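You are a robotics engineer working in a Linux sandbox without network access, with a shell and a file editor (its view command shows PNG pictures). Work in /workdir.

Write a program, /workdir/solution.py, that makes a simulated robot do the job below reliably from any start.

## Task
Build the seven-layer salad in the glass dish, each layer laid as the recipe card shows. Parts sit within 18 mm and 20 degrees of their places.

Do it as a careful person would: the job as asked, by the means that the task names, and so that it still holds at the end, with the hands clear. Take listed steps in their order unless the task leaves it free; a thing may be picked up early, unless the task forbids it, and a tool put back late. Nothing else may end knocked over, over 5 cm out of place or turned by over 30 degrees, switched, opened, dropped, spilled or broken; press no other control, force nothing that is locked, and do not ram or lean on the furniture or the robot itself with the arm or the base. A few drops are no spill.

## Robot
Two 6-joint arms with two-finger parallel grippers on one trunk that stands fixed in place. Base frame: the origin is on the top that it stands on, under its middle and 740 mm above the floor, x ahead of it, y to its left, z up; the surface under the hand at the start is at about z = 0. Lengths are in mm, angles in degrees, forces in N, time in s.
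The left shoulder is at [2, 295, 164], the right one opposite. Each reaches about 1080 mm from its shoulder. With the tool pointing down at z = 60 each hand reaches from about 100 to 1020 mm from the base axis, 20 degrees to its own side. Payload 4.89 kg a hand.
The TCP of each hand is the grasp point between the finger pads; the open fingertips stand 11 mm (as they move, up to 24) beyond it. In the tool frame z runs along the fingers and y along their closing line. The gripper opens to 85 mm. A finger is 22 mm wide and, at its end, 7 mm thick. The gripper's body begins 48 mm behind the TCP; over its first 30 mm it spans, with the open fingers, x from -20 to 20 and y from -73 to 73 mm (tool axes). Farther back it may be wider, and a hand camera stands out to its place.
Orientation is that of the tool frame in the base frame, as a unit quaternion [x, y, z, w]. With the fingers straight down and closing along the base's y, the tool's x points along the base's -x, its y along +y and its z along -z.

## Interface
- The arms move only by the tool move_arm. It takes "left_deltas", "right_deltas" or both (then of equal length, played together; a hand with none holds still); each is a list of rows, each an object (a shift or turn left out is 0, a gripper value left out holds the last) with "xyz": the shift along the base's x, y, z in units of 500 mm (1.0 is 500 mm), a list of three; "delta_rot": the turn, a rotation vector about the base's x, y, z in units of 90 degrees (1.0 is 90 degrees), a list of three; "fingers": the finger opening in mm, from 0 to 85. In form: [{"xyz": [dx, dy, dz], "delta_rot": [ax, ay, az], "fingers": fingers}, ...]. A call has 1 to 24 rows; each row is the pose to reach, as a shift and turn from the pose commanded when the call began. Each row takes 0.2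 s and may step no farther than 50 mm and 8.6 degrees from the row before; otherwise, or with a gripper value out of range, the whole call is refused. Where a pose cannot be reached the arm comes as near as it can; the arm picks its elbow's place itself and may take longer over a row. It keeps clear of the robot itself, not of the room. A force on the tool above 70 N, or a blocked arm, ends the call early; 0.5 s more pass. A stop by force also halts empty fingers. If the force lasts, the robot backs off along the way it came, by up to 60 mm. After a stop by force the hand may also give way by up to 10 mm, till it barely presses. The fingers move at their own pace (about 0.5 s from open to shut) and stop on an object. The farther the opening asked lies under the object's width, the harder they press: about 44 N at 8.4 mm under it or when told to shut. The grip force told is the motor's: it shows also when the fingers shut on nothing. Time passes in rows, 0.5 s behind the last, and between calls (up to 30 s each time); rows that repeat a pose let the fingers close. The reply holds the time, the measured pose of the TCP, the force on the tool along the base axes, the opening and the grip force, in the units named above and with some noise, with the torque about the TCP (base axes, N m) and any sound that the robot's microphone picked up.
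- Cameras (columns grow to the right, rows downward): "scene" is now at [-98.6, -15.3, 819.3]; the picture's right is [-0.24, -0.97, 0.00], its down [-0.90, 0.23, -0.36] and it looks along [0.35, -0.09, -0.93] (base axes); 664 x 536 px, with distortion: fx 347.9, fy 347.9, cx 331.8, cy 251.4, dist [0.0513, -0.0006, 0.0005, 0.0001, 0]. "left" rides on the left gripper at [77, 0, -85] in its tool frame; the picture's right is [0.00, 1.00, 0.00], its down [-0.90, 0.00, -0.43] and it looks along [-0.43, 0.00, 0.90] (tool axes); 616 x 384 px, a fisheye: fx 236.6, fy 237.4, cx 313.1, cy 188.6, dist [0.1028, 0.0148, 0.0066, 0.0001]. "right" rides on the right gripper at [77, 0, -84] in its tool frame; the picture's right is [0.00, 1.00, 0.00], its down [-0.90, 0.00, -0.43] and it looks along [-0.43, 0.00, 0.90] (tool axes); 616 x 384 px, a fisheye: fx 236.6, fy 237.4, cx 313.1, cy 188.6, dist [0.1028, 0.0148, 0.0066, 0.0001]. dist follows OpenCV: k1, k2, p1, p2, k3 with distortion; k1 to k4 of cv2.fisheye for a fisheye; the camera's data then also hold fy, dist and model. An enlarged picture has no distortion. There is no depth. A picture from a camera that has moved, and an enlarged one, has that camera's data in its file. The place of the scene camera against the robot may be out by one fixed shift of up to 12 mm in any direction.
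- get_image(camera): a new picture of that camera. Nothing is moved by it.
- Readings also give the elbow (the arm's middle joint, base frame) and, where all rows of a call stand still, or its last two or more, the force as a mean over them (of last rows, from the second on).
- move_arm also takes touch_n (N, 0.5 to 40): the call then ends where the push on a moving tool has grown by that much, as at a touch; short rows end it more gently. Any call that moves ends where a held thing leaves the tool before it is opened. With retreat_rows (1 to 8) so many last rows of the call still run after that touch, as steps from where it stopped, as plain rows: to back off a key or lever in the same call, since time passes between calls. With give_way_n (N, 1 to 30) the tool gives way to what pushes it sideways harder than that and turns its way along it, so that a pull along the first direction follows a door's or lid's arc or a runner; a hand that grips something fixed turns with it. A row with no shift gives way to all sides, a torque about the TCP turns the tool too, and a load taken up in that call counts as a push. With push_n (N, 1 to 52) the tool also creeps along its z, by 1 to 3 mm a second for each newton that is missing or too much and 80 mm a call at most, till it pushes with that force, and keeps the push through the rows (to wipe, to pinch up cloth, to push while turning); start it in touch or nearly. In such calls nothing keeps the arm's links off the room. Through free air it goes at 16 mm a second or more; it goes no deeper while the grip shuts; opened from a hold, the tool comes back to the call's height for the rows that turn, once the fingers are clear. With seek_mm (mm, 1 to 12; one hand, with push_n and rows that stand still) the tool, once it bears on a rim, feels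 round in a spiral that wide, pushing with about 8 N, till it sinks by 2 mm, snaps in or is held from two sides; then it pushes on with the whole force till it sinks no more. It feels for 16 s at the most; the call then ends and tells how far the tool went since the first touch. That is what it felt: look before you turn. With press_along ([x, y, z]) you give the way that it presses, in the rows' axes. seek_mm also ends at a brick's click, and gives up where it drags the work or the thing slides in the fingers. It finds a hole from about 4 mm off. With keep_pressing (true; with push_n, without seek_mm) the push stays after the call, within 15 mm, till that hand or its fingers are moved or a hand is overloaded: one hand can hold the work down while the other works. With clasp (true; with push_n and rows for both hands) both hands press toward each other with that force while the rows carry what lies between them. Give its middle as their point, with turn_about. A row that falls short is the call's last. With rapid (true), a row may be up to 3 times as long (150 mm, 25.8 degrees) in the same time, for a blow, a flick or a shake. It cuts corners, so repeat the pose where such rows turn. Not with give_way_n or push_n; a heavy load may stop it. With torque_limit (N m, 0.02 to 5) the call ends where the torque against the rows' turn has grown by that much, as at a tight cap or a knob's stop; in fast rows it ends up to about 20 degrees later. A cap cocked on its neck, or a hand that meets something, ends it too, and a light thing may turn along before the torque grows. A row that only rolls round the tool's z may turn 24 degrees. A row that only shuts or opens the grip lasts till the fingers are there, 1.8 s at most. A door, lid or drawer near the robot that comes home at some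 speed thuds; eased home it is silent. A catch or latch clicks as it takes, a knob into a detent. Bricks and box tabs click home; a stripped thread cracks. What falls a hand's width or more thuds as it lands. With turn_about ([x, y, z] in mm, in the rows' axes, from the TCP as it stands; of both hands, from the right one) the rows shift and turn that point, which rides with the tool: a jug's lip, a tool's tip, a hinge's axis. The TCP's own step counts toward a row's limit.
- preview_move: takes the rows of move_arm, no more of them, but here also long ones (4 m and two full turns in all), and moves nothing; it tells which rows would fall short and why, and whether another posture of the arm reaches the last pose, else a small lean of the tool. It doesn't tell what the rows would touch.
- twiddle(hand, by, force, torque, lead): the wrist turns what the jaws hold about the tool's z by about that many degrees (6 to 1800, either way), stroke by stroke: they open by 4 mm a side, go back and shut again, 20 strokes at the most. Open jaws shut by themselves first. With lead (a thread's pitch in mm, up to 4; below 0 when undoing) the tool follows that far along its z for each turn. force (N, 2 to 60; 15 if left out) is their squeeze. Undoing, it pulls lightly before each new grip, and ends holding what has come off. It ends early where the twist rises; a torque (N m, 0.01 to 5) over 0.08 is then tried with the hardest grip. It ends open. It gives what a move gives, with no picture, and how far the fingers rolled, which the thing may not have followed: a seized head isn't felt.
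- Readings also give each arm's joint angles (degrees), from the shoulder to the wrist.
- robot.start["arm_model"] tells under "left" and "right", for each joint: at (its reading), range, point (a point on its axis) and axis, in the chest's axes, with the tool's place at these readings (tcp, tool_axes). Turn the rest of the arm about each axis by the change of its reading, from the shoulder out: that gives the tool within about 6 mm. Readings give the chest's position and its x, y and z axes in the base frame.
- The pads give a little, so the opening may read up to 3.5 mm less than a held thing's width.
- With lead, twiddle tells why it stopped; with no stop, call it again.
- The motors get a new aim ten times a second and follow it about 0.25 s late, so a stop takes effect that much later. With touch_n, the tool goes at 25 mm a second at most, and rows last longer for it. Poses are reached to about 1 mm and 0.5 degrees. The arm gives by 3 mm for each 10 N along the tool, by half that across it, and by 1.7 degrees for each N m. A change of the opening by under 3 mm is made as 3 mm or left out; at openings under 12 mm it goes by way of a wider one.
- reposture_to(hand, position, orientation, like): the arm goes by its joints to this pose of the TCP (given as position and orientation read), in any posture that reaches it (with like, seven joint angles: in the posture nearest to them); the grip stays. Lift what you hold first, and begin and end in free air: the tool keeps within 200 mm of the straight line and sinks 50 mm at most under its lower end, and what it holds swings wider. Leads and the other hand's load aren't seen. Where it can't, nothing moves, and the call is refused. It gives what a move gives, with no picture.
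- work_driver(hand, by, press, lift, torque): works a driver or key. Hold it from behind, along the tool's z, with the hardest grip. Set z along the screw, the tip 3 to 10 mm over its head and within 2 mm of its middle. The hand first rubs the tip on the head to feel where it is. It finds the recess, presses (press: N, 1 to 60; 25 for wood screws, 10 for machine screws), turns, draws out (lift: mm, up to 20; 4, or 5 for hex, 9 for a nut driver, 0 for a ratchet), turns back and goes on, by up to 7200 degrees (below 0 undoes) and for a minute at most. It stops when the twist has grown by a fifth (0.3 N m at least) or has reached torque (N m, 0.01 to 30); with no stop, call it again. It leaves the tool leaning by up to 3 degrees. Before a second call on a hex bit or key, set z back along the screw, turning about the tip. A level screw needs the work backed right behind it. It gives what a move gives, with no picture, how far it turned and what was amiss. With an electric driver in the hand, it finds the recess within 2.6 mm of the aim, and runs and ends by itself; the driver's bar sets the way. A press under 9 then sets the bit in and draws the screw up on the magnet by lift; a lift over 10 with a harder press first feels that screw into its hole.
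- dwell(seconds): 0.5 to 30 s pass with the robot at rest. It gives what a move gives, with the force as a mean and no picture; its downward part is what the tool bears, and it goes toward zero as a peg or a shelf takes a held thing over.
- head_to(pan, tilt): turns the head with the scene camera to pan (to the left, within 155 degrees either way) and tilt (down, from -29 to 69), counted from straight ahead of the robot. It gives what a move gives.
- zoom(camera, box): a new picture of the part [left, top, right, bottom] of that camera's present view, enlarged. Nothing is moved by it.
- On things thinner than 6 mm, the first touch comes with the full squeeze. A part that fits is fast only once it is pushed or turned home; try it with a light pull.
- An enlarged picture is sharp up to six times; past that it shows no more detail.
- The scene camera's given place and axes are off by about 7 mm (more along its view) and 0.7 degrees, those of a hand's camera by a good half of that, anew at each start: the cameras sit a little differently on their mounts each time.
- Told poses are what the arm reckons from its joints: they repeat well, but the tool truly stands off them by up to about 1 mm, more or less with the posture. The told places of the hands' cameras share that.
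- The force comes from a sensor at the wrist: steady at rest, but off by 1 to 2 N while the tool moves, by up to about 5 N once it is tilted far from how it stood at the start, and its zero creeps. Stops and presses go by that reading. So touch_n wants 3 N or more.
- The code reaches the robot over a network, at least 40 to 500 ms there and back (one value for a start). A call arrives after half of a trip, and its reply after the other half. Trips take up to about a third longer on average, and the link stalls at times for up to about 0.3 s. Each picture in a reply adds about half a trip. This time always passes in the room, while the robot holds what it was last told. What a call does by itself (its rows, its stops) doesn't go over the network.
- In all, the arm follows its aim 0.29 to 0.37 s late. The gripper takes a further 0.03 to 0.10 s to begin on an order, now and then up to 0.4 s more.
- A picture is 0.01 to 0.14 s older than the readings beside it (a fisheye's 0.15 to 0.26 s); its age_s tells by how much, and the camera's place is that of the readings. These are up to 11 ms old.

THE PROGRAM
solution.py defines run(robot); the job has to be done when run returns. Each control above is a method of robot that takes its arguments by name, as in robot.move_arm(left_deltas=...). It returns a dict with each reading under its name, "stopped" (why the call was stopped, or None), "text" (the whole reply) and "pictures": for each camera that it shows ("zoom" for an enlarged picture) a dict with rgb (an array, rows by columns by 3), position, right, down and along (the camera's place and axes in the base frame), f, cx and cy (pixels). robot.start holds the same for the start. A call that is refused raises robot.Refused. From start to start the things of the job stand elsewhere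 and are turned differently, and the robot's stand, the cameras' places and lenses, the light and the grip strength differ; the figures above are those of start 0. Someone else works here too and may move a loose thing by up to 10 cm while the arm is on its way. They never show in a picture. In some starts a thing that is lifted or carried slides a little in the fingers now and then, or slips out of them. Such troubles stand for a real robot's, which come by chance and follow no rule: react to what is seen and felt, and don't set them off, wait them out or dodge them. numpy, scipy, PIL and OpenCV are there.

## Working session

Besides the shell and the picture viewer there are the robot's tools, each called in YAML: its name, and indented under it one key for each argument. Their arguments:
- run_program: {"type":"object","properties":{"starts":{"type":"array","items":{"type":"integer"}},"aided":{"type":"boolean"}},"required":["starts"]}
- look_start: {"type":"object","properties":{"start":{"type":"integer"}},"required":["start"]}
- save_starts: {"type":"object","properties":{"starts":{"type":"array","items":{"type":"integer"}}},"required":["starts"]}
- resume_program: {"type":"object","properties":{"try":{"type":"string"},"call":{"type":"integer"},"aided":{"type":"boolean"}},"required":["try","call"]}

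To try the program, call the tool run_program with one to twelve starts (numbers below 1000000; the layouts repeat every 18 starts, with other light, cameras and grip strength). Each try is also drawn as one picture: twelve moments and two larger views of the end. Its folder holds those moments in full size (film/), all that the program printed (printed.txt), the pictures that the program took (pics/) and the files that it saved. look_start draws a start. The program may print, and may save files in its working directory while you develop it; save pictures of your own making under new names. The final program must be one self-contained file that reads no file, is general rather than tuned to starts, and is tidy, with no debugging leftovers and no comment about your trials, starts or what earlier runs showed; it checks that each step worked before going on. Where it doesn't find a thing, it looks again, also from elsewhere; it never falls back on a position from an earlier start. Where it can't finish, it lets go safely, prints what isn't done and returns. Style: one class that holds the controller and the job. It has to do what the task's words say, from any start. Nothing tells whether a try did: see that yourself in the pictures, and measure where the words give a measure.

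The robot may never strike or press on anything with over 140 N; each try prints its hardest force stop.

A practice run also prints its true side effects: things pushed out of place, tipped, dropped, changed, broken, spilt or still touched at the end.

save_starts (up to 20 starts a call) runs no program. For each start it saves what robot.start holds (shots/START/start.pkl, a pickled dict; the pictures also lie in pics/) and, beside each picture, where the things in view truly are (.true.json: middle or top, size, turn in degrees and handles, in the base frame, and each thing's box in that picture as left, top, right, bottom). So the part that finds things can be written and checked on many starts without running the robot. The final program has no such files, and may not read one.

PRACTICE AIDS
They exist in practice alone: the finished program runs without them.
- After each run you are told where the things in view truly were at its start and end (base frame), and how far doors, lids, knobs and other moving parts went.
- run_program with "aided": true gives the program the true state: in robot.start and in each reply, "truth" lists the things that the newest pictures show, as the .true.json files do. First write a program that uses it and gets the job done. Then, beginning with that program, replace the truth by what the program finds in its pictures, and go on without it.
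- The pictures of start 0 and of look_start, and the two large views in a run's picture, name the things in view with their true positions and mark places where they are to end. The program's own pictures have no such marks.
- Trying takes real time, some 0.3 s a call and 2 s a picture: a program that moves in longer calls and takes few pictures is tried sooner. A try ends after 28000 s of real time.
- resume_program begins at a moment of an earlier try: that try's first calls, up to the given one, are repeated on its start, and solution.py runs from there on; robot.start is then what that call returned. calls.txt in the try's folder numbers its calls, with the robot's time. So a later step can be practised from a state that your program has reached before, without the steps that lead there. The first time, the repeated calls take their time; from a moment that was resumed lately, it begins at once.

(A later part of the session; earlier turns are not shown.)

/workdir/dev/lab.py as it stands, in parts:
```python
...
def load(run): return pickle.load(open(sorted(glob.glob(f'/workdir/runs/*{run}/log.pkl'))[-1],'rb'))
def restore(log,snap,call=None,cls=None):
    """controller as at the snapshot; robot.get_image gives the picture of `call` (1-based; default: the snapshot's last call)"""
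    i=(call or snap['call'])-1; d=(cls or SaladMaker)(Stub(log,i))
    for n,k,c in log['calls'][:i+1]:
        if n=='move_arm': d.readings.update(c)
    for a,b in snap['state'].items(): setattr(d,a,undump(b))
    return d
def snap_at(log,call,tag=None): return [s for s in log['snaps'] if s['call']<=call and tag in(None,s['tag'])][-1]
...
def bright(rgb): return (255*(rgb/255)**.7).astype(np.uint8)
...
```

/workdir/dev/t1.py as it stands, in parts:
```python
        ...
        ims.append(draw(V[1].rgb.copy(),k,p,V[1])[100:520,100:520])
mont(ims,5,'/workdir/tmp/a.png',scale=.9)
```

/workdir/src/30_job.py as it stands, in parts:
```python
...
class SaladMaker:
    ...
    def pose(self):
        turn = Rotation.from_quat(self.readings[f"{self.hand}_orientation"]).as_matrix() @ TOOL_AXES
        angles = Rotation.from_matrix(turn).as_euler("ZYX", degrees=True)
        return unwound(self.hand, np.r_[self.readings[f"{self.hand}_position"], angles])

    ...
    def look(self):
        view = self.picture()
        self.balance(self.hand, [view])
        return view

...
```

```bash
cd /workdir && sed -n 400,540p src/30_job.py; cat dev/hook.py dev/lab.py dev/mk.sh dev/e_inspect.py dev/replay.py dev/v1.py
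```

```text
    def aim(self, slot):
        """Looks at the held piece and the dish; gives the pose to let go at, and whether the dish showed."""
        view = self.look()
        self.track_held(view)
        shown = self.track_dish(view)
        placings = self.placings(self.held, slot)
        if not placings:
            raise RuntimeError(f"the {self.held.kind.name} cannot be laid as it is held")
        return min(placings, key=lambda pose: abs(wrap(pose[3] - self.pose()[3]))), shown

    def lay(self, slot):
        """Carries the held piece to its slot and lets it go there."""
        placing = next((pose for pose in self.placings(self.held, slot) if self.route(self.over_dish(pose), pose)), None)
        if placing is None:
            raise RuntimeError(f"the {self.held.kind.name} cannot be brought to the dish")
        for _ in range(4):
            self.travel(self.over_dish(placing))
            placing, shown = self.aim(slot)
            if not shown:
                self.find_dish()
                placing = self.aim(slot)[0]
            if apart(placing, self.pose()) > 20:
                continue
            self.move(self.over_dish(placing))
            if self.move(placing + at(z=10), step=5, feel=True):
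                placing = self.aim(slot)[0]
                if apart(placing, self.pose()) < 5 and abs(wrap(placing - self.pose())[3:]).max() < 8:
                    self.move(placing, step=2, feel=True)
                    return self.let_go()
            self.move(self.over_dish(self.pose()), step=20)
        raise RuntimeError(f"the {self.held.kind.name} does not go down into the dish")

    def let_go(self):
        """Opens a little and rises; the piece counts as loose until it has been seen in its place."""
        grip, self.held = self.held, None
        grip.piece.pose = compose(self.pose(), grip.pose)
        self.loose.append(grip.piece)
        self.set_fingers(max(grip.width + 5, self.opening() + 5))
        self.move(self.pose() + at(z=12), step=6)
        self.move(self.over_dish(self.pose()), step=25)

    def find_dish(self):
        for height in (190, 280):
            view = self.look_at(self.dish, height=height)
            if self.held:
                self.track_held(view)
            if self.track_dish(view):
                return view
        raise RuntimeError("the dish is not where it was seen")

    def review(self, kind, slots):
        """Looks into the dish and sorts what is there of a layer into laid pieces and strays."""
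        view = self.find_dish()
        self.laid = [piece for piece in self.laid if piece.kind is not kind]
        self.loose = [piece for piece in self.loose if piece.kind is not kind or not self.in_dish(piece)]
        middle = compose(self.dish.pose, at(z=slots[0][2]))
        for piece in detect(kind, view, middle, 75, len(slots)):
            piece.pose = fit(kind, piece.pose, [view], kind.slack * [1, 1, 0.2, 1, 0.3, 0.3])
            own = compose(inverse(self.dish.pose), piece.pose)
            slot = min(slots, key=lambda slot: apart(slot, own))
            if apart(slot, own) < 10 and abs(wrap(own[3] - slot[3], kind.period or 1e-3)) < 12:
                self.laid.append(Record(kind=kind, pose=np.r_[own[:2], slot[2], own[3], 0, 0], slot=slot))
            elif self.in_dish(piece):
                piece.setbacks, piece.fallen = [], False
                self.loose.append(piece)

    # ---- the order of things

    def hand_cost(self, hand, piece):
        out = np.linalg.norm(from_base(hand, piece.pose))
        return (10 * max(0, 265 - out) + 0.5 * max(0, out - 700) + 10 * max(0, out - 880)
                + 30 * (hand != self.hand) + 150 * piece.setbacks.count(hand) - 500 * self.in_dish(piece))

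    def recover(self):
        """Puts back what is held and brings the hand up."""
        if self.hand is None:
            return
        if self.pose()[2] < 125:
            self.move(compose(self.pose(), at(z=15)), self.over_dish(compose(self.pose(), at(z=15))), step=20)
        if self.held:
            spot = compose(self.held.piece.pose, inverse(self.held.pose))
            self.travel(self.over_dish(spot))
            self.move(spot + at(z=1), step=4, feel=True)
            self.let_go()

    def add_piece(self, kind, slots, slot):
        pieces = [piece for piece in self.loose if piece.kind is kind]
        if not pieces:
            self.survey()
            return
        hand, piece = min(product(SIDES, pieces), key=lambda choice: self.hand_cost(*choice))
        piece.setbacks.append(hand)
        self.use(hand)
        if not self.inspect(piece):
            self.loose = without(self.loose, piece)
            self.survey()
            return
        try:
            self.take(piece, slot)
            self.lay(slot)
        finally:
            self.loose = without(self.loose, piece) + [piece] * (not self.held)
        self.review(kind, slots)

    def open_slots(self, slots):
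        return [slot for slot in slots if not any(piece.slot is slot for piece in self.laid)]

    def build(self):
        self.clear_table()
        self.survey()
        for kind, slots in RECIPE:
            for _ in range(len(slots) + 5):
                if not self.open_slots(slots):
                    break
                try:
                    self.add_piece(kind, slots, self.open_slots(slots)[0])
                except RuntimeError as setback:
                    print(f"Setback: {setback}.")
                    self.recover()
                    if any(piece.fallen for piece in self.loose):
                        self.review(kind, slots)
                        for piece in self.loose:
                            piece.fallen = False
            if self.open_slots(slots):
                print(f"Not done: the {kind.name} layer and those above it.")
                break
        self.park()


def run(robot):
    SaladMaker(robot).build()


# ---- development harness (not part of the final program)
import pickle, time, traceback
NAMES={'lettuce':'iceberg slab','cauliflower':'cauliflower slice','onion':'onion slice','celery':'celery stick','pea pod':'pea pod','cheddar':'cheddar slice','bacon':'bacon rasher','dish':'glass dish','board':'prep board','card':'recipe card'}
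np.set_printoptions(precision=1,suppress=True,linewidth=250)
class Spy:
    def __init__(s,r): s.r=r; s.start=r.start; s.Refused=r.Refused; s.calls=[]; s.truth=[]; s.t=0; s.lines=[]
    def __getattr__(s,n):
        def f(**k):
            r=getattr(s.r,n)(**k); s.t=r.get('time_s',s.t)
            if r.get('pictures'): s.truth=r.get('truth') or []
            c={a:b for a,b in r.items() if a!='pictures'}
            c['pictures']={a:{x:(cv2.imencode('.png',y)[1] if x=='rgb' else y) for x,y in p.items()} for a,p in (r.get('pictures') or {}).items()}
            s.calls.append((n,k,c))
            if n=='preview_move' and 'every row' not in r['text']: s.log('    preview:',r['text'][:150].replace('\n',' '))
            if n=='move_arm' and (r['stopped'] or 'reach' in r['text']): s.log('    move:',r['stopped'],[l[:140] for l in r['text'].split('\n') if 'reach' in l],{a:b for a,b in r.items() if 'contact' in a})
            if n=='move_arm' and 'sound' in r['text']: s.log('    sound:',[l for l in r['text'].split('\n') if 'sound' in l])
            return r
        return f
    def log(s,*a): s.lines.append(f'{len(s.calls):4d} {s.t:5.0f} '+' '.join(map(str,a)))
class Dev(SaladMaker):
    def err(s,kind,pose):
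        T=[t for t in s.robot.truth if t['name']==NAMES[kind.name]]
        if not T: return f'at {pose}'
        t=min(T,key=lambda t:apart(t['centre'],pose)); y=t['yaw']+(90 if kind is PEA else 0)
        return f"at {pose} ERR {pose[:3]-t['centre']} yaw {wrap(pose[3]-y,kind.period or 1e-6):.1f} tilt {tilt_of(pose):.0f}/{t['tilt']}"
    def snap(s,tag,**k):
        import copy
        s.snaps.append(dict(tag=tag,call=len(s.robot.calls),**k,state=copy.deepcopy({a:dump(b) for a,b in vars(s).items() if a not in('robot','snaps','readings')})))
    def survey(s):
        super().survey(); s.robot.log('survey',' '.join(f'{p.kind.name[:4]}{p.score*100:.0f}' for p in [s.dish,s.card,*s.boards,*s.loose] if p and hasattr(p,'score')))
    def calibrate(s):
        super().calibrate(); s.robot.log('calib',s.hand,pose_of(s.mounts[s.hand]),'shift',s.scene_shift[:2],'white',s.whites[s.hand]*100,s.err(DISH,s.dish.pose))
    def inspect(s,p):
        s.robot.log('==',p.kind.name,s.hand,p.pose); s.snap('inspect',piece=dump(p)); r=super().inspect(p); s.robot.log('  inspect',r,s.err(p.kind,p.pose)); return r
    def plan(s,p,slot):
        s.snap('plan',piece=dump(p),slot=slot); t=time.process_time(); g,w=super().plan(p,slot); s.robot.log('  plan',g.taken,'hold',g.pose,f'open {g.opening:.0f} {time.process_time()-t:.1f}s'); return g,w
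    def set_fingers(s,o):
        super().set_fingers(o); s.robot.log(f'  fingers {o:.1f}->',s.opening(),s.readings[s.hand+'_finger_force'],s.readings[s.hand+'_contact_force'],'z',s.pose()[2])
    def track_held(s,v):
        s.snap('held'); own=copied(v); super().track_held(v); w=compose(s.pose(),s.held.pose)
        s.robot.log('  held',s.held.pose,f'sup {support(s.held.kind,w,own):.2f} w {s.opening()} f {s.readings[s.hand+"_finger_force"]}',s.err(s.held.kind,w).split(']',1)[1])
    def track_dish(s,v):
        s.snap('dish'); r=super().track_dish(v); s.robot.log('  dish',r,f'sup {support(DISH,s.dish.pose,v):.2f}',s.err(DISH,s.dish.pose)); return r
    def review(s,k,slots):
        s.snap('review',kind=k.name); super().review(k,slots)
        for p in s.laid:
            if p.kind is k: s.robot.log('  laid',p.pose[[0,1,3]],s.err(k,compose(s.dish.pose,p.pose)).split(']',1)[1])
        for p in s.loose:
            if s.in_dish(p): s.robot.log('  STRAY',s.err(p.kind,p.pose))
    def recover(s):
        s.robot.log('  SETBACK',traceback.format_exc().strip().split('\n')[-1][:170]); super().recover()
def dump(o):
    if isinstance(o,list): return [dump(x) for x in o]
    if isinstance(o,Record): return {'_kind':o.name} if hasattr(o,'outline') else {'_rec':{a:dump(b) for a,b in vars(o).items()}}
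    return o
def run(robot):
    spy=Spy(robot); d=Dev(spy); d.snaps=[]
    try: d.build()
    except Exception: spy.log(traceback.format_exc()); print(traceback.format_exc()[-900:])
    finally:
        pickle.dump(dict(calls=spy.calls,snaps=d.snaps,start={k:v for k,v in robot.start.items() if k!='pictures'}),open('log.pkl','wb')); open('trace.txt','w').write('\n'.join(spy.lines)+'\n')
import sys,glob,pickle,time,os; sys.path.insert(0,'/workdir/dev'); from mont import *
exec(''.join(open(f).read() for f in sorted(glob.glob('/workdir/src/*.py')))+open('/workdir/dev/hook.py').read())
KINDS={k.name:k for k in (LETTUCE,CAULIFLOWER,ONION,CELERY,PEA,CHEDDAR,BACON,DISH,BOARD,CARD)}
def undump(o):
    if isinstance(o,list): return [undump(x) for x in o]
    if isinstance(o,dict) and '_kind' in o: return KINDS[o['_kind']]
    if isinstance(o,dict) and '_rec' in o: return Record(**{a:undump(b) for a,b in o['_rec'].items()})
    return o.copy() if isinstance(o,(np.ndarray,dict)) else o
class Stub:
    Refused=ValueError
    def __init__(s,log,i): s.log=log; s.i=i; s.start=log['start']; s.truth=log['calls'][i][2].get('truth') or []
    def get_image(s,**k):
        c=dict(s.log['calls'][s.i][2]); c['pictures']={a:{**p,'rgb':cv2.imdecode(p['rgb'],1)} for a,p in c['pictures'].items()}; s.rgb=list(c['pictures'].values())[0]['rgb']; return c
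    def preview_move(s,**k): return {'text':'every row is in reach'}
def load(run): return pickle.load(open(sorted(glob.glob(f'/workdir/runs/*{run}/log.pkl'))[-1],'rb'))
def restore(log,snap,call=None,cls=None):
    """controller as at the snapshot; robot.get_image gives the picture of `call` (1-based; default: the snapshot's last call)"""
    i=(call or snap['call'])-1; d=(cls or SaladMaker)(Stub(log,i))
    for n,k,c in log['calls'][:i+1]:
        if n=='move_arm': d.readings.update(c)
    for a,b in snap['state'].items(): setattr(d,a,undump(b))
    return d
def snap_at(log,call,tag=None): return [s for s in log['snaps'] if s['call']<=call and tag in(None,s['tag'])][-1]
def truth(d,kind,near):
    T=[t for t in d.robot.truth if t['name']==NAMES[kind.name]]
    if not T: return None
    t=min(T,key=lambda t:np.linalg.norm(np.array(t['centre'])-near[:3])); p=at(*t['centre'],t['yaw']+(90 if kind is PEA else 0)); return p
def bright(rgb): return (255*(rgb/255)**.7).astype(np.uint8)
def draw(im,kind,pose,view,col=(255,0,255)):
    e=find_edges(kind,pose,view,3)
    for q,w,sh,m in zip(project(view,carry(frame(pose),e.points))[0],e.weight,e.shown,e.miss):
        if sh: cv2.circle(im,tuple((q*8).astype(int).tolist()),10,col if w>.5 and m<1.6 else (0,120,255),-1,cv2.LINE_AA,3)
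    return im
#!/bin/bash
cd /workdir; cat src/*.py > solution.py; [ "$1" = final ] || cat dev/hook.py >> solution.py; python3 -c "import ast;ast.parse(open('solution.py').read())" && wc -l solution.py
from lab import *
class Off(Dev):
    def look_at(s,*a,**k):
        r=s.robot
        while True:
            r.i+=1; n,_,c=r.log_['calls'][r.i]
            if n=='move_arm': s.readings.update(c)
            if n=='get_image': r.truth=c.get('truth') or []; return s.look()
    def snap(s,*a,**k): pass
for run in sys.argv[1:]:
    log=load(run)
    for sn in log['snaps']:
        if sn['tag']!='inspect': continue
        d=restore(log,sn,cls=Off); d.robot.log_=log; p=undump(sn['piece']); p=min(d.loose,key=lambda q:apart(q.pose,p.pose)); t0=time.time()
        try: r=SaladMaker.inspect(d,p)
        except Exception as e: r=repr(e)[:60]
        print(run[-4:],sn['call'],p.kind.name[:5],d.hand[0],r,d.err(p.kind,p.pose),f'{time.time()-t0:.1f}s')
import sys,pickle,glob,cv2,numpy as np
class End(Exception): pass
class Replay:
    Refused=ValueError
    def __init__(s,run):
        d=pickle.load(open(glob.glob(f'/workdir/runs/*{run}/log.pkl')[-1],'rb')); s.start=d['start']; s.calls=d['calls']; s.i=0
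    def __getattr__(s,n):
        def f(**k):
            if s.i>=len(s.calls) or s.calls[s.i][0]!=n: raise End(f'replay ends at {s.i}: {n}')
            c=dict(s.calls[s.i][2]); s.i+=1
            c['pictures']={a:{**p,'rgb':cv2.imdecode(p['rgb'],1)} for a,p in c['pictures'].items()}; return c
        return f
if __name__=='__main__':
    import os; os.chdir('/workdir/tmp'); exec(open('/workdir/solution.py').read()); run(Replay(sys.argv[1])); print(open('trace.txt').read())
from lab import *
log=load('010_start1013')
V=[]
for sn in log['snaps']:
    if sn['tag']=='dish':
        d=restore(log,sn)
        if d.pose()[2]>170: v=d.look(); V.append((truth(d,DISH,d.dish.pose),v,sn['call']))
print(len(V))
for cue,step in (((-2,0,-1),.1),((-1,-.17,0),.025),((-4,-.7,-1),.16),((-8,-1.4,-1),.28)):
    DISH.cue=np.float32(cue); DISH.step=step; a=[];b=[];e=[]
    for t,v,c in V:
        p=fit(DISH,t,[v],at(20,20,yaw=10),(4,3,2)); a.append(support(DISH,p,v)); e.append(apart(p,t))
        f=[fit(DISH,q,[v],at(20,20,yaw=10)) for q in search(DISH,v,t+at(20,30),150,2.5,40,5)]
        b.append(max([support(DISH,q,v) for q in f if apart(q,t)>8]+[0]))
    print(cue,'true',np.int32(np.array(a)*100),'false',np.int32(np.array(b)*100),'err',np.array(e))
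```

```bash
cd /workdir && cat runs/010_start1013/trace.txt | cut -c1-220 | head -150; ls runs/010_start1013 tmp | head -80
```

```text
  11    14 survey dish81 card79 boar84 boar82 lett95 caul100 caul100 onio100 onio96 cele96 cele96 pea 87 pea 85 pea 84 ched100 baco82 baco74
  24    40 calib left [ 3.1  0.3 -2.8  0.   0.1 -0.2] shift [7.7 0.9] white [  7.2 -22.5   0. ] at [291.5 -60.9  40.   14.6   0.    0. ] ERR [-0.5  0.1  0. ] yaw -0.4 tilt 0/0
  24    40 == lettuce left [438.  299.3  19.   82.2   0.8   3. ]
  30    46   inspect True at [437.6 307.1  25.   81.5   0.4  -6.4] ERR [-1.4  0.1  3. ] yaw -0.5 tilt 6/0
  31    46   plan [435.3 307.6  45.9 -98.5  -0.4   6.4] hold [  0.    0.  -21.1 180.    0.    0. ] open 77 0.1s
  36    54   fingers 48.2-> 49.3 2.6 [-0.2, -0.2, 3.0] z 47.3
  37    56   fingers 77.2-> 77.3 0.1 [-0.5, -0.5, -0.4] z 45.7
  37    56   SETBACK RuntimeError: the fingers missed the lettuce
  54    80 calib right [ 2.1 -0.2 -1.7  0.3  0.2  0.5] shift [7.7 0.9] white [  8.8 -22.6   0. ] at [291.6 -61.   40.   15.2   0.    0. ] ERR [-0.4  0.   0. ] yaw 0.2 tilt 0/0
  54    80 == lettuce right [437.6 307.1  25.   81.5   0.4  -6.4]
  60    86   inspect True at [440.6 306.7  22.   80.8   0.   -0. ] ERR [ 0.6 -0.3  0. ] yaw -0.2 tilt 0/0
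  61    86   plan [440.6 306.7  43.1  80.8   0.    0. ] hold [ -0.    0.  -21.1   0.    0.    0. ] open 77 0.1s
  66    95   fingers 48.2-> 55.6 17.1 [-0.2, -0.2, 0.2] z 43.2
  69    98   held [  0.5  -0.1 -23.2   0.   -0.6   0. ] sup 0.89 w 55.6 f 16.9  ERR [ 1.3  0.6 -2.2] yaw 0.1 tilt 1/1
  73   102   held [  0.5  -0.1 -23.2   0.   -0.6   0. ] sup 0.91 w 55.6 f 17.0  ERR [ 1.8  0.1 -2.5] yaw -0.1 tilt 0/1
  73   102   dish True sup 0.96 at [292.4 -60.6  40.   15.1   0.    0. ] ERR [0.4 0.4 0. ] yaw 0.1 tilt 0/0
  76   107   held [  0.5  -0.1 -23.2   0.   -0.6   0. ] sup 0.91 w 55.6 f 16.7  ERR [ 1.8 -0.2 -2.6] yaw 0.1 tilt 0/1
  76   107   dish True sup 0.73 at [293.  -60.6  40.   15.2   0.    0. ] ERR [1.  0.4 0. ] yaw 0.2 tilt 0/0
  77   109     move: stopped in row 7 (right hand): the force on the tool changed by as much as was asked; the commanded pose now lies on the row's line, as far along as the tool got [] {'left_contact_force': [-0.4, 0.1,
  78   110   fingers 62.2-> 61.9 0.0 [0.4, -0.2, 0.5] z 58.7
  83   115   dish True sup 0.95 at [291.4 -60.   40.   15.2   0.    0. ] ERR [0.4 1.  0. ] yaw 0.2 tilt 0/0
  83   115   laid [-0.6  0.1 -0.2]  ERR [-0.2  0.9  0. ] yaw 0.0 tilt 0/0
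  83   115 == cauliflower right [ 244.4   90.4   15.  -103.7    0.3   -0.8]
  89   120   inspect True at [ 240.9   93.6   18.  -103.9    0.     0. ] ERR [-0.1  0.6  0. ] yaw 0.1 tilt 0/0
  90   120   plan [240.9  93.6  35.6  76.1   0.    0. ] hold [   0.     0.   -17.6 -180.     0.     0. ] open 74 0.1s
  95   128   fingers 45.5-> 52.1 12.8 [0.3, -0.2, 1.1] z 35.8
  98   131   held [   0.     0.   -17.6 -180.     0.     0. ] sup 0.10 w 52.1 f 12.7  ERR [ 1.1 -0.3  0.2] yaw -0.1 tilt 0/0
 102   136   held [   0.4    0.7  -18.9 -172.2   -3.9   -0. ] sup 0.52 w 52.1 f 12.9  ERR [-0.2 -0.7 -1.2] yaw 7.3 tilt 4/1
 102   136   dish True sup 0.83 at [290.3 -59.7  40.   15.6   0.    0. ] ERR [-0.7  1.3  0. ] yaw 0.6 tilt 0/0
 105   141   held [  -0.4    0.2  -18.5 -177.3    9.     0.3] sup 0.49 w 52.1 f 12.8  ERR [ 0.8 -0.  -1.5] yaw 2.7 tilt 13/4
 105   141   dish True sup 0.66 at [331.2 -49.2  40.   15.1   0.    0. ] ERR [40.2 11.8  0. ] yaw 0.1 tilt 0/0
 109   144   held [  -0.4    0.2  -18.5 -177.3    9.     0.3] sup 0.00 w 52.1 f 12.9  ERR [ 0.4 -0.4 -1. ] yaw 2.9 tilt 0/8
 109   144   dish True sup 0.58 at [347.8  68.   40.   -1.2   0.    0. ] ERR [ 56.8 129.    0. ] yaw -16.2 tilt 0/0
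 112   146   held [   0.8    2.   -19.3 -174.    10.2   -4.6] sup 0.51 w 52.1 f 13.0  ERR [-0.4 -2.5 -1.7] yaw 5.9 tilt 6/9
 112   146   dish True sup 0.60 at [329.1 185.2  40.   -1.1   0.    0. ] ERR [ 38.1 246.2   0. ] yaw -16.1 tilt 0/0
 115   148   held [   0.8    2.   -19.3 -174.    10.2   -4.6] sup 0.47 w 52.1 f 12.7  ERR [-0.  -2.  -2.2] yaw 7.2 tilt 0/11
 115   148   dish True sup 0.55 at [322.8 218.8  40.   -1.3   0.    0. ] ERR [ 31.8 279.8   0. ] yaw -16.3 tilt 0/0
 115   148   SETBACK RuntimeError: the cauliflower does not go down into the dish
 119   159     move: stopped in row 3 (right hand): the force on the tool changed by as much as was asked; the commanded pose now lies on the row's line, as far along as the tool got [] {'left_contact_force': [-0.6, -0.3
 120   160   fingers 59.5-> 59.1 0.0 [-0.1, -0.2, 0.7] z 39.5
 122   163 == cauliflower right [428.3  69.3  15.   49.9   0.5  -0.4]
 128   168   inspect True at [428.7  73.4  18.   50.2  -0.    0. ] ERR [-0.3  0.4  0. ] yaw 0.2 tilt 0/0
 129   168   plan [428.7  73.4  35.6  50.2   0.    0. ] hold [ -0.    0.  -17.6  -0.    0.    0. ] open 74 0.1s
 134   176   fingers 45.5-> 52.1 12.6 [0.0, -0.4, 0.4] z 35.6
 137   179   held [  3.6  -0.7 -16.6  -6.5  -4.7  -0.9] sup 0.37 w 52.1 f 13.1  ERR [2.1 0.6 1. ] yaw -4.2 tilt 5/0
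 141   182   held [  1.4  -1.7 -18.1  -8.9   1.   -2.3] sup 0.56 w 52.1 f 12.5  ERR [ 0.7 -2.1 -0.1] yaw -6.6 tilt 6/5
 141   182   dish True sup 0.67 at [302.8 156.3  40.   -1.1   0.    0. ] ERR [ 11.8 217.3   0. ] yaw -16.1 tilt 0/0
 144   184   held [  1.4  -1.7 -18.1  -8.9   1.   -2.3] sup 0.49 w 52.1 f 12.8  ERR [ 0.7 -2.1 -0.4] yaw -6.3 tilt 0/3
 144   184   dish True sup 0.48 at [288.1  50.6  40.   15.7   0.    0. ] ERR [ -2.9 111.6   0. ] yaw 0.7 tilt 0/0
 147   186   held [  1.4  -1.7 -18.1  -8.9   1.   -2.3] sup 0.40 w 52.1 f 12.8  ERR [ 2.  -1.4 -1.1] yaw -6.3 tilt 0/3
 147   186   dish True sup 0.80 at [292.  -60.5  40.   15.3   0.    0. ] ERR [1.  0.5 0. ] yaw 0.3 tilt 0/0
 150   188   held [  1.4  -1.7 -18.1  -8.9   1.   -2.3] sup 0.00 w 52.1 f 12.3  ERR [ 1.6 -1.7 -0.5] yaw -6.6 tilt 0/3
 150   188   dish True sup 0.86 at [291.7 -60.7  40.   14.7   0.    0. ] ERR [0.7 0.3 0. ] yaw -0.3 tilt 0/0
 153   192   held [ -0.1  -2.1 -16.   -9.9 -11.4  -4.5] sup 0.52 w 52.1 f 12.1  ERR [ 0.1 -2.8  1.3] yaw -8.0 tilt 12/3
 153   192   dish True sup 0.38 at [292.2 -60.1  40.   14.9   0.    0. ] ERR [1.2 0.9 0. ] yaw -0.1 tilt 0/0
 154   194   SETBACK RuntimeError: the cauliflower does not go down into the dish
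 158   203     move: stopped in row 4 (right hand): the force on the tool changed by as much as was asked; the commanded pose now lies on the row's line, as far along as the tool got [] {'left_contact_force': [-0.5, -0.2
 159   204   fingers 59.5-> 59.8 0.0 [0.7, 0.0, 1.2] z 37.9
 165   218 == cauliflower left [ 240.9   93.6   20.2 -104.2   -0.2   -0.1]
 171   223   inspect True at [ 242.    91.9   18.  -110.8   -0.    -0. ] ERR [ 0.  -0.1  0. ] yaw 0.2 tilt 0/0
 172   223   plan [ 242.    91.9   35.6 -110.8    0.     0. ] hold [  0.    0.  -17.6   0.    0.    0. ] open 74 0.1s
 177   232   fingers 45.5-> 52.1 13.0 [-0.8, 0.6, 2.5] z 36.5
 180   234   held [ -0.7  -0.  -18.3  -1.3  -1.1  -2.6] sup 0.41 w 52.1 f 12.5  ERR [-0.7 -0.2  0.7] yaw -1.1 tilt 3/0
 184   239   held [ -2.9   1.4 -19.7   2.7   4.9   2. ] sup 0.56 w 52.1 f 13.0  ERR [-2.2  0.8 -1.6] yaw 3.4 tilt 7/2
 184   239   dish True sup 0.76 at [290.8 -61.3  40.   14.3   0.    0. ] ERR [-0.2 -0.3  0. ] yaw -0.7 tilt 0/0
 187   244   held [ -2.9   1.4 -19.7   2.7   4.9   2. ] sup 0.46 w 52.1 f 13.0  ERR [-2.4  0.9 -0.7] yaw 2.3 tilt 0/5
 187   244   dish True sup 0.37 at [290.9 -61.2  40.   14.3   0.    0. ] ERR [-0.1 -0.2  0. ] yaw -0.7 tilt 0/0
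 189   248   fingers 59.5-> 59.1 0.1 [-0.5, -0.7, -0.6] z 59.9
 194   252   dish True sup 0.94 at [291.6 -59.6  40.   14.7   0.    0. ] ERR [0.6 1.4 0. ] yaw -0.3 tilt 0/0
 194   252   laid [-35.4  -1.8  -5.1]  ERR [-0.2  0.7  0. ] yaw -1.4 tilt 0/0
 194   252 == cauliflower left [429.   73.9  22.1  50.2  -0.2  -0.1]
 200   257   inspect True at [426.   76.7  18.   57.6  -0.    0. ] ERR [-1.   0.7  0. ] yaw -0.4 tilt 0/0
 201   257   plan [426.   76.7  35.6  57.6   0.    0. ] hold [  0.   -0.  -17.6  -0.    0.    0. ] open 74 0.1s
 206   265   fingers 45.5-> 52.1 12.8 [-1.4, 0.5, 1.6] z 36.2
 209   268   held [-11.8  -1.3 -18.3  -3.1  16.    5.3] sup 0.51 w 52.1 f 13.0  ERR [ -5.3 -10.1  -0.4] yaw -2.6 tilt 17/1
 213   271   held [ -0.6  -2.6 -15.9  -7.2   3.2   5.5] sup 0.44 w 52.1 f 13.2  ERR [ 0.1 -2.3  1.8] yaw -7.1 tilt 13/16
 213   271   dish True sup 0.81 at [287.9 -60.4  40.   14.9   0.    0. ] ERR [-3.1  0.6  0. ] yaw -0.1 tilt 0/0
 216   276   held [  0.7  -1.7 -16.9  -6.1  -4.8   1.3] sup 0.39 w 52.1 f 13.0  ERR [ 1.6 -0.3  1. ] yaw -5.0 tilt 9/5
 216   276   dish True sup 0.59 at [280.  -62.9  40.   14.9   0.    0. ] ERR [-11.   -1.9   0. ] yaw -0.1 tilt 0/0
 220   279   held [  1.6  -0.7 -17.8  -3.3  -5.6   1.1] sup 0.48 w 52.1 f 12.7  ERR [ 2.5 -0.2  0.1] yaw -2.5 tilt 1/6
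 220   279   dish True sup 0.74 at [294.7 -59.3  40.   14.7   0.    0. ] ERR [3.7 1.7 0. ] yaw -0.3 tilt 0/0
 223   284   held [  1.6  -0.7 -17.8  -3.3  -5.6   1.1] sup 0.46 w 52.1 f 12.6  ERR [ 1.6 -0.2 -0. ] yaw -3.2 tilt 0/7
 223   284   dish True sup 0.59 at [258.1 -68.6  40.   15.1   0.    0. ] ERR [-32.9  -7.6   0. ] yaw 0.1 tilt 0/0
 227   287   held [  1.6  -0.7 -17.8  -3.3  -5.6   1.1] sup 0.47 w 52.1 f 12.8  ERR [ 1.9 -0.1  0.7] yaw -3.2 tilt 0/7
 227   287   dish True sup 0.97 at [291.3 -59.6  40.   14.5   0.    0. ] ERR [0.3 1.4 0. ] yaw -0.5 tilt 0/0
 230   289   held [  1.6  -0.7 -17.8  -3.3  -5.6   1.1] sup 0.44 w 52.1 f 12.8  ERR [ 2.4 -0.3 -0.2] yaw -3.3 tilt 0/7
 230   289   dish True sup 0.96 at [291.5 -59.9  40.   14.6   0.    0. ] ERR [0.5 1.1 0. ] yaw -0.4 tilt 0/0
 233   294   held [  1.6  -0.7 -17.8  -3.3  -5.6   1.1] sup 0.48 w 52.1 f 13.1  ERR [ 1.7 -0.3  0.3] yaw -2.2 tilt 0/7
 233   294   dish True sup 0.61 at [254.8 -69.6  40.   14.9   0.    0. ] ERR [-36.2  -8.6   0. ] yaw -0.1 tilt 0/0
 234   296   SETBACK RuntimeError: the cauliflower does not go down into the dish
 239   306   fingers 59.5-> 59.1 0.2 [-0.6, 0.2, -1.3] z 36.8
 241   308 == cauliflower left [426.1  76.4  20.1  57.7  -0.    0.3]
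 247   312   inspect True at [424.   75.3  18.   60.1  -0.    0. ] ERR [-1.   0.3  0. ] yaw 0.1 tilt 0/0
 248   312   plan [424.   75.3  35.6  60.1   0.    0. ] hold [  0.   -0.  -17.6  -0.    0.    0. ] open 74 0.1s
 253   320   fingers 45.5-> 52.1 12.6 [-0.6, -0.2, 2.0] z 36.2
 256   323   held [  0.   -0.  -17.6  -0.    0.    0. ] sup 0.43 w 52.1 f 12.7  ERR [-0.4  0.6  0.9] yaw 0.0 tilt 0/0
 260   326   held [  0.7   0.3 -17.8  -1.   -3.9   2.9] sup 0.40 w 52.1 f 12.6  ERR [1.1 1.  0.7] yaw -1.1 tilt 4/1
 260   326   dish True sup 0.84 at [291.6 -60.3  40.   14.6   0.    0. ] ERR [0.6 0.7 0. ] yaw -0.4 tilt 0/0
 263   328   held [  0.7   0.3 -17.8  -1.   -3.9   2.9] sup 0.46 w 52.1 f 12.8  ERR [ 0.7  1.1 -0.4] yaw -0.4 tilt 0/5
 263   328   dish True sup 0.93 at [291.4 -59.6  40.   14.7   0.    0. ] ERR [0.4 1.4 0. ] yaw -0.3 tilt 0/0
 266   332   held [  0.7   0.3 -17.8  -1.   -3.9   2.9] sup 0.47 w 52.1 f 12.9  ERR [ 1.2  0.2 -0.1] yaw -0.3 tilt 0/5
 266   332   dish True sup 0.59 at [258.  -68.8  40.   14.7   0.    0. ] ERR [-33.   -7.8   0. ] yaw -0.3 tilt 0/0
 270   336   held [ -1.3  -1.4 -19.7  -6.2   4.4  -2.1] sup 0.52 w 52.1 f 12.7  ERR [-1.1 -1.2 -1.1] yaw -6.0 tilt 10/5
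 270   336   dish True sup 0.62 at [255.5 -69.5  40.   14.5   0.    0. ] ERR [-35.5  -8.5   0. ] yaw -0.5 tilt 0/0
 273   340   held [ -1.5  -0.7 -17.9  -3.5  -3.1  -9.6] sup 0.47 w 52.1 f 13.1  ERR [-1.2 -0.9  0. ] yaw -3.1 tilt 10/5
 273   340   dish True sup 0.74 at [291.3 -60.3  40.   14.6   0.    0. ] ERR [0.3 0.7 0. ] yaw -0.4 tilt 0/0
 277   344   held [ -0.3  -1.3 -20.3  -3.5   1.8  -6.2] sup 0.44 w 52.1 f 12.3  ERR [ 0.4 -1.1 -2.3] yaw -2.4 tilt 6/10
 277   344   dish True sup 0.87 at [291.4 -60.2  40.   14.7   0.    0. ] ERR [0.4 0.8 0. ] yaw -0.3 tilt 0/0
 280   349   held [ -0.3  -1.3 -20.3  -3.5   1.8  -6.2] sup 0.45 w 52.1 f 13.1  ERR [ 0.3 -1.  -2.8] yaw -2.5 tilt 0/6
 280   349   dish True sup 0.58 at [266.4 -66.5  40.   14.7   0.    0. ] ERR [-24.6  -5.5   0. ] yaw -0.3 tilt 0/0
 281   351   SETBACK RuntimeError: the cauliflower does not go down into the dish
 286   360   fingers 59.5-> 59.8 0.0 [-0.6, 0.1, -1.1] z 39.9
 292   375 == cauliflower right [424.2  74.6  19.6  60.1  -0.2  -0. ]
 298   380   inspect True at [424.1  77.6  18.   61.   -0.   -0. ] ERR [0.1 0.6 0. ] yaw 1.0 tilt 0/0
 299   380   plan [424.1  77.6  35.6  61.    0.    0. ] hold [ -0.   -0.  -17.6  -0.    0.    0. ] open 74 0.1s
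 304   388   fingers 45.5-> 52.1 13.0 [0.1, -0.7, 3.2] z 35.9
 307   391   held [ -0.   -0.  -17.6  -0.    0.    0. ] sup 0.22 w 52.1 f 13.1  ERR [1.5 0.7 0.5] yaw 0.9 tilt 0/0
 311   394   held [  2.6  -1.  -18.4  -7.9  -1.8  -2.6] sup 0.42 w 52.1 f 12.7  ERR [ 2.4 -1.7  0.1] yaw -5.5 tilt 3/2
 311   394   dish True sup 0.66 at [269.3 -66.4  40.   15.2   0.    0. ] ERR [-21.7  -5.4   0. ] yaw 0.2 tilt 0/0
 314   399   held [  2.6  -1.  -18.4  -7.9  -1.8  -2.6] sup 0.50 w 52.1 f 13.0  ERR [ 1.5 -0.6 -0.6] yaw -5.7 tilt 0/3
 314   399   dish True sup 0.74 at [292.9 -59.9  40.   15.2   0.    0. ] ERR [1.9 1.1 0. ] yaw 0.2 tilt 0/0
 318   402   held [  2.6  -1.  -18.4  -7.9  -1.8  -2.6] sup 0.46 w 52.1 f 12.5  ERR [ 1.9 -0.7 -0.7] yaw -5.1 tilt 0/3
 318   402   dish True sup 0.95 at [292.  -60.   40.   15.3   0.    0. ] ERR [1. 1. 0.] yaw 0.3 tilt 0/0
 321   407   held [  2.6  -1.  -18.4  -7.9  -1.8  -2.6] sup 0.46 w 52.1 f 12.1  ERR [ 2.1 -1.4 -0.3] yaw -5.5 tilt 0/3
 321   407   dish True sup 0.61 at [291.4 -60.4  40.   15.1   0.    0. ] ERR [0.4 0.6 0. ] yaw 0.1 tilt 0/0
 323   410   fingers 59.5-> 59.8 0.0 [0.9, -0.6, 0.8] z 60.9
 328   415   dish True sup 0.95 at [291.9 -60.   40.   15.2   0.    0. ] ERR [0.9 1.  0. ] yaw 0.2 tilt 0/0
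 328   415   laid [35.2  2.2  5. ]  ERR [1.3 0.4 0. ] yaw 0.2 tilt 0/0
 328   415   laid [-35.2  -1.4  -5.2]  ERR [0.3 0.4 0. ] yaw -0.9 tilt 0/0
 328   415 == onion right [ 403.1 -238.4   13.5    0.     3.4   -4.9]
 334   419   inspect True at [ 402.1 -238.6   18.7    0.     4.5   -2.3] ERR [0.1 0.4 1.7] yaw 0.0 tilt 5/0
 335   419   plan [ 403.5 -237.9   36.     0.     4.5   -2.3] hold [  0.    0.  -17.4   0.    0.    0. ] open 76 0.3s
 340   428   fingers 46.8-> 53.2 13.3 [0.3, -0.8, 3.9] z 37.2
 343   431   held [  4.1   0.1 -23.6   0.   -4.3   0. ] sup 0.97 w 53.2 f 12.4  ERR [ 3.9 -0.2 -3.6] yaw 0.0 tilt 2/0
 347   433   held [  5.8   0.3 -24.3   0.   -0.9   0. ] sup 0.98 w 53.2 f 12.3  ERR [ 4.9  1.7 -3.7] yaw 0.0 tilt 3/2
 347   433   dish True sup 0.71 at [291.5 -60.2  40.   15.5   0.    0. ] ERR [0.5 0.8 0. ] yaw 0.5 tilt 0/0
 350   438   held [  5.8   0.3 -24.3   0.   -0.9   0. ] sup 0.94 w 53.2 f 12.6  ERR [ 6.   2.  -3.7] yaw 0.0 tilt 0/4
 350   438   dish True sup 0.39 at [ 234.  -178.3   40.   -19.2    0.     0. ] ERR [ -57.  -117.3    0. ] yaw -34.2 tilt 0/0
 354   442   held [  5.8   0.3 -24.3   0.   -0.9   0. ] sup 0.95 w 53.2 f 12.1  ERR [ 5.8 -2.2 -3.8] yaw 0.0 tilt 0/4
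 354   442   dish True sup 0.38 at [267.3 -63.8  40.   12.    0.    0. ] ERR [-23.7  -2.8   0. ] yaw -3.0 tilt 0/0
 357   444   held [  5.8   0.3 -24.3   0.   -0.9   0. ] sup 0.91 w 53.2 f 12.9  ERR [ 5.5  1.1 -3.9] yaw -0.0 tilt 0/4
 357   444   dish False sup 0.10 at [267.3 -63.8  40.   12.    0.    0. ] ERR [-23.7  -2.8   0. ] yaw -3.0 tilt 0/0
 360   446   held [  5.3   0.2 -24.7   0.   -2.7   0. ] sup 0.96 w 53.2 f 13.2  ERR [ 5.6  0.9 -4.5] yaw -0.0 tilt 3/5
 360   446   dish True sup 0.64 at [271.  -65.7  40.   15.1   0.    0. ] ERR [-20.   -4.7   0. ] yaw 0.1 tilt 0/0
 361   446   held [  5.3   0.2 -24.7   0.   -2.7   0. ] sup 0.97 w 53.2 f 13.2  ERR [ 5.6  0.9 -4.5] yaw -0.0 tilt 3/5
 361   446   dish True sup 0.65 at [271.2 -65.7  40.   15.1   0.    0. ] ERR [-19.8  -4.7   0. ] yaw 0.1 tilt 0/0
 364   449   held [  5.3   0.2 -24.7   0.   -2.7   0. ] sup 0.96 w 53.2 f 12.3  ERR [ 5.2  1.2 -3.7] yaw -0.0 tilt 0/2
 364   449   dish True sup 0.51 at [ 267.  -124.5   40.    -5.4    0.     0. ] ERR [-24.  -63.5   0. ] yaw -20.4 tilt 0/0
 364   449   SETBACK RuntimeError: the onion does not go down into the dish
 369   458   fingers 60.8-> 60.5 0.0 [0.9, -0.4, 1.0] z 44.8
runs/010_start1013:
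calls.txt
film
film.png
log.pkl
pics
printed.txt
solution.py
trace.txt

tmp:
a.png
b.png
m0.png
m1.png
m2.png
```

View /workdir/start0/pics/000_scene.png

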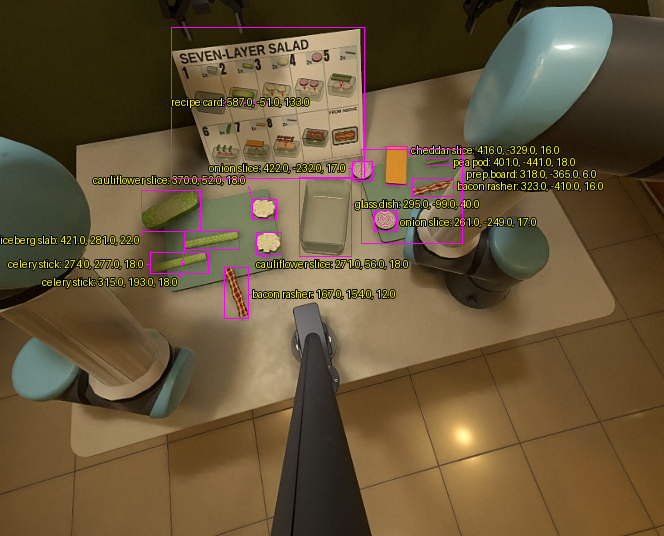

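```bash
cd /workdir && cat dev/mont.py; cat > dev/v2.py <<'EOF'
from lab import *
log=load('010_start1013')
ims=[]
for call in (69,73,76,98,102,105,343,347,350):
    sn=snap_at(log,call); d=restore(log,sn,call); v=d.look(); im=bright(d.robot.rgb).copy()
    cv2.putText(im,f'{call} z{d.pose()[2]:.0f}',(5,20),0,.6,(255,255,0),2); ims.append(im)
rows=[np.hstack(ims[i:i+3]) for i in range(0,9,3)]
cv2.imwrite('/workdir/tmp/a.png',np.vstack(rows)[...,::-1])
EOF
cd dev && python3 v2.py; sed -n 150,300p ../runs/010_start1013/trace.txt | cut -c1-170 | grep -v "  held\|  dish"
```

```text
import cv2,numpy as np
def mont(ims,cols,path,labels=None,scale=1):
    ims=[cv2.resize(i,None,fx=scale,fy=scale,interpolation=cv2.INTER_AREA) if scale!=1 else i for i in ims]
    H=max(i.shape[0] for i in ims);W=max(i.shape[1] for i in ims)
    rows=(len(ims)+cols-1)//cols
    o=np.zeros((rows*H,cols*W,3),np.uint8)
    for k,i in enumerate(ims):
        if i.ndim==2: i=np.dstack([i]*3)
        y,x=k//cols*H,k%cols*W
        o[y:y+i.shape[0],x:x+i.shape[1]]=i[:,:,::-1]
        if labels is not None: cv2.putText(o,str(labels[k]),(x+3,y+14),0,0.45,(255,255,0),1)
    cv2.imwrite(path,o)
 369   458   fingers 60.8-> 60.5 0.0 [0.9, -0.4, 1.0] z 44.8
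 375   471 == onion left [ 269.1 -277.3   13.5    0.     0.1    2. ]
 381   477   inspect True at [ 265.2 -277.4   18.6    0.    -4.     2.4] ERR [0.2 0.6 1.6] yaw -0.0 tilt 5/0
 382   477   plan [ 264.  -278.1   36.    -0.    -4.     2.4] hold [ -0.    0.  -17.4  -0.    0.   -0. ] open 76 0.3s
 387   485   fingers 46.8-> 52.5 12.2 [-0.7, -0.3, -0.6] z 35.9
 409   505   fingers 60.8-> 61.6 0.0 [-0.1, -0.4, -1.4] z 72.8
 414   509   laid [-43.4   0.9   0. ]  ERR [ 0.3  2.  -0.5] yaw 0.0 tilt 0/0
 414   509 == onion left [ 402.1 -238.4   19.8    0.1    4.5   -2.4]
 420   514   inspect True at [ 396.7 -237.1   17.8    0.1    2.4   -3.3] ERR [-0.3  0.9  0.8] yaw -0.0 tilt 4/0
 421   514   plan [ 397.4 -236.1   35.1    0.1    2.4   -3.3] hold [  0.   -0.  -17.4   0.    0.    0. ] open 76 0.3s
 426   522   fingers 46.8-> 53.2 12.6 [-0.7, -0.3, 1.4] z 36.6
 438   536   fingers 60.8-> 61.6 0.1 [0.0, 0.2, -1.8] z 69.5
 443   540   laid [30.7  1.  -0. ]  ERR [-1.1  1.2 -0.5] yaw 0.0 tilt 0/0
 443   540   laid [-43.4   1.    0. ]  ERR [ 0.2  2.4 -0.5] yaw 0.0 tilt 0/0
 443   540 == celery left [268.6 240.2  18.   75.2   0.    0. ]
 449   545   inspect True at [264.8 230.1  18.   74.4  -0.    0. ] ERR [-1.2  1.1  0. ] yaw -0.6 tilt 0/0
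 450   545   plan [264.8 230.1  39.4  74.4   0.    0. ] hold [  0.    0.  -21.4   0.    0.    0. ] open 40 0.2s
 455   553   fingers 11.5-> 18.9 17.2 [-1.3, 0.4, 2.1] z 40.0
 466   566     move: stopped in row 7 (left hand): the force on the tool changed by as much as was asked; the commanded pose now lies on the row's line, as far along as t
 467   567   fingers 25.5-> 25.5 0.1 [-0.3, -0.2, -1.3] z 75.4
 472   571   laid [ -1.1 -17.9  -0.9]  ERR [-0.   0.9  0. ] yaw -0.3 tilt 0/0
 472   571 == celery left [351.1 119.   18.   85.8   0.    0. ]
 478   576   inspect True at [350.5 119.6  18.   85.3  -0.    0. ] ERR [-0.5  1.6  0. ] yaw -0.7 tilt 0/0
 479   576   plan [350.5 119.6  39.4  85.3   0.    0. ] hold [  0.   -0.  -21.4   0.    0.    0. ] open 40 0.1s
 484   584   fingers 11.5-> 18.9 17.6 [-1.0, 0.7, -0.1] z 40.1
 496   599   fingers 25.5-> 25.5 0.1 [-0.9, 0.8, -1.7] z 76.8
 501   603   laid [-0.4 17.5 -0.2]  ERR [-0.3  1.1  0. ] yaw -0.6 tilt 0/0
 501   603   laid [ -0.3 -18.   -1.2]  ERR [-0.3  0.8  0. ] yaw -0.6 tilt 0/0
 505   614 == pea pod right [ 416.4 -375.5   14.5  -74.8    1.7    0. ]
 511   619   inspect True at [ 416.5 -379.9   17.5  -74.9   -0.     0. ] ERR [ 0.5 -1.9 -0.5] yaw 0.1 tilt 0/0
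 512   619   plan [ 416.5 -379.9   38.5  105.1    0.     0. ] hold [ -0.  -0. -21. 180.   0.   0.] open 35 0.2s
 517   627   fingers 6.0-> 15.0 16.0 [0.4, -0.3, 1.1] z 38.6
 529   640   fingers 20.0-> 20.3 0.1 [0.0, -0.6, 0.8] z 84.6
 534   646   laid [-42.8   0.3 -90.3]  ERR [0.5 1.3 0.5] yaw 0.2 tilt 0/0
 537   656 == pea pod left [ 254.5 -343.8   17.5  -12.3    0.     0. ]
 543   662   inspect True at [ 255.2 -343.7   17.5  -10.3    0.     0. ] ERR [-0.8  1.3 -0.5] yaw 1.7 tilt 0/0
 544   662   plan [ 255.2 -343.7   38.5  -10.3    0.     0. ] hold [  0.   0. -21.  -0.   0.   0.] open 35 0.2s
 549   670   fingers 6.0-> 15.0 16.7 [-0.7, 0.3, -0.6] z 39.1
 581   703   SETBACK RuntimeError: the pea pod does not go down into the dish
 586   713   fingers 20.0-> 20.3 0.1 [-1.0, -0.7, -0.6] z 43.3
 588   716 == pea pod left [ 255.4 -343.7   18.7  -10.3    0.1    0.4]
 594   720   inspect True at [ 253.4 -341.9   17.5  -10.7    0.     0. ] ERR [-0.6  0.1 -0.5] yaw -0.7 tilt 0/0
 595   720   plan [ 253.4 -341.9   38.5  -10.7    0.     0. ] hold [ -0.   0. -21.  -0.   0.   0.] open 35 0.2s
 600   728   fingers 6.0-> 15.0 16.3 [0.4, -0.3, -0.7] z 37.8
 619   749   fingers 20.0-> 20.3 0.1 [0.5, -0.9, -1.0] z 85.6
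 624   755   laid [ 41.6   4.5 -89.9]  ERR [-1.5  0.1  0.5] yaw -1.2 tilt 0/0
 624   755   laid [-43.5  -2.7 -89.4]  ERR [ 0.1 -0.3  0.5] yaw 0.2 tilt 0/0
 628   766 == pea pod right [ 265.2 -481.5   14.5   82.4   -0.2    0. ]
 631   768   SETBACK RuntimeError: the right hand cannot get a view
 635   779 == pea pod left [ 263.8 -487.5   27.3   81.8    0.     0. ]
 635   779   SETBACK RuntimeError: the left hand cannot get a view
 638   788 == pea pod right [ 263.8 -487.5   27.3   81.8    0.     0. ]
 641   791   SETBACK RuntimeError: the right hand cannot get a view
 645   802 == pea pod left [ 263.9 -484.3   23.4   84.8   10.5    0. ]
 645   802   SETBACK RuntimeError: the left hand cannot get a view
 648   810 == pea pod right [ 263.9 -484.3   23.4   84.8   10.5    0. ]
 651   813   SETBACK RuntimeError: the right hand cannot get a view
```

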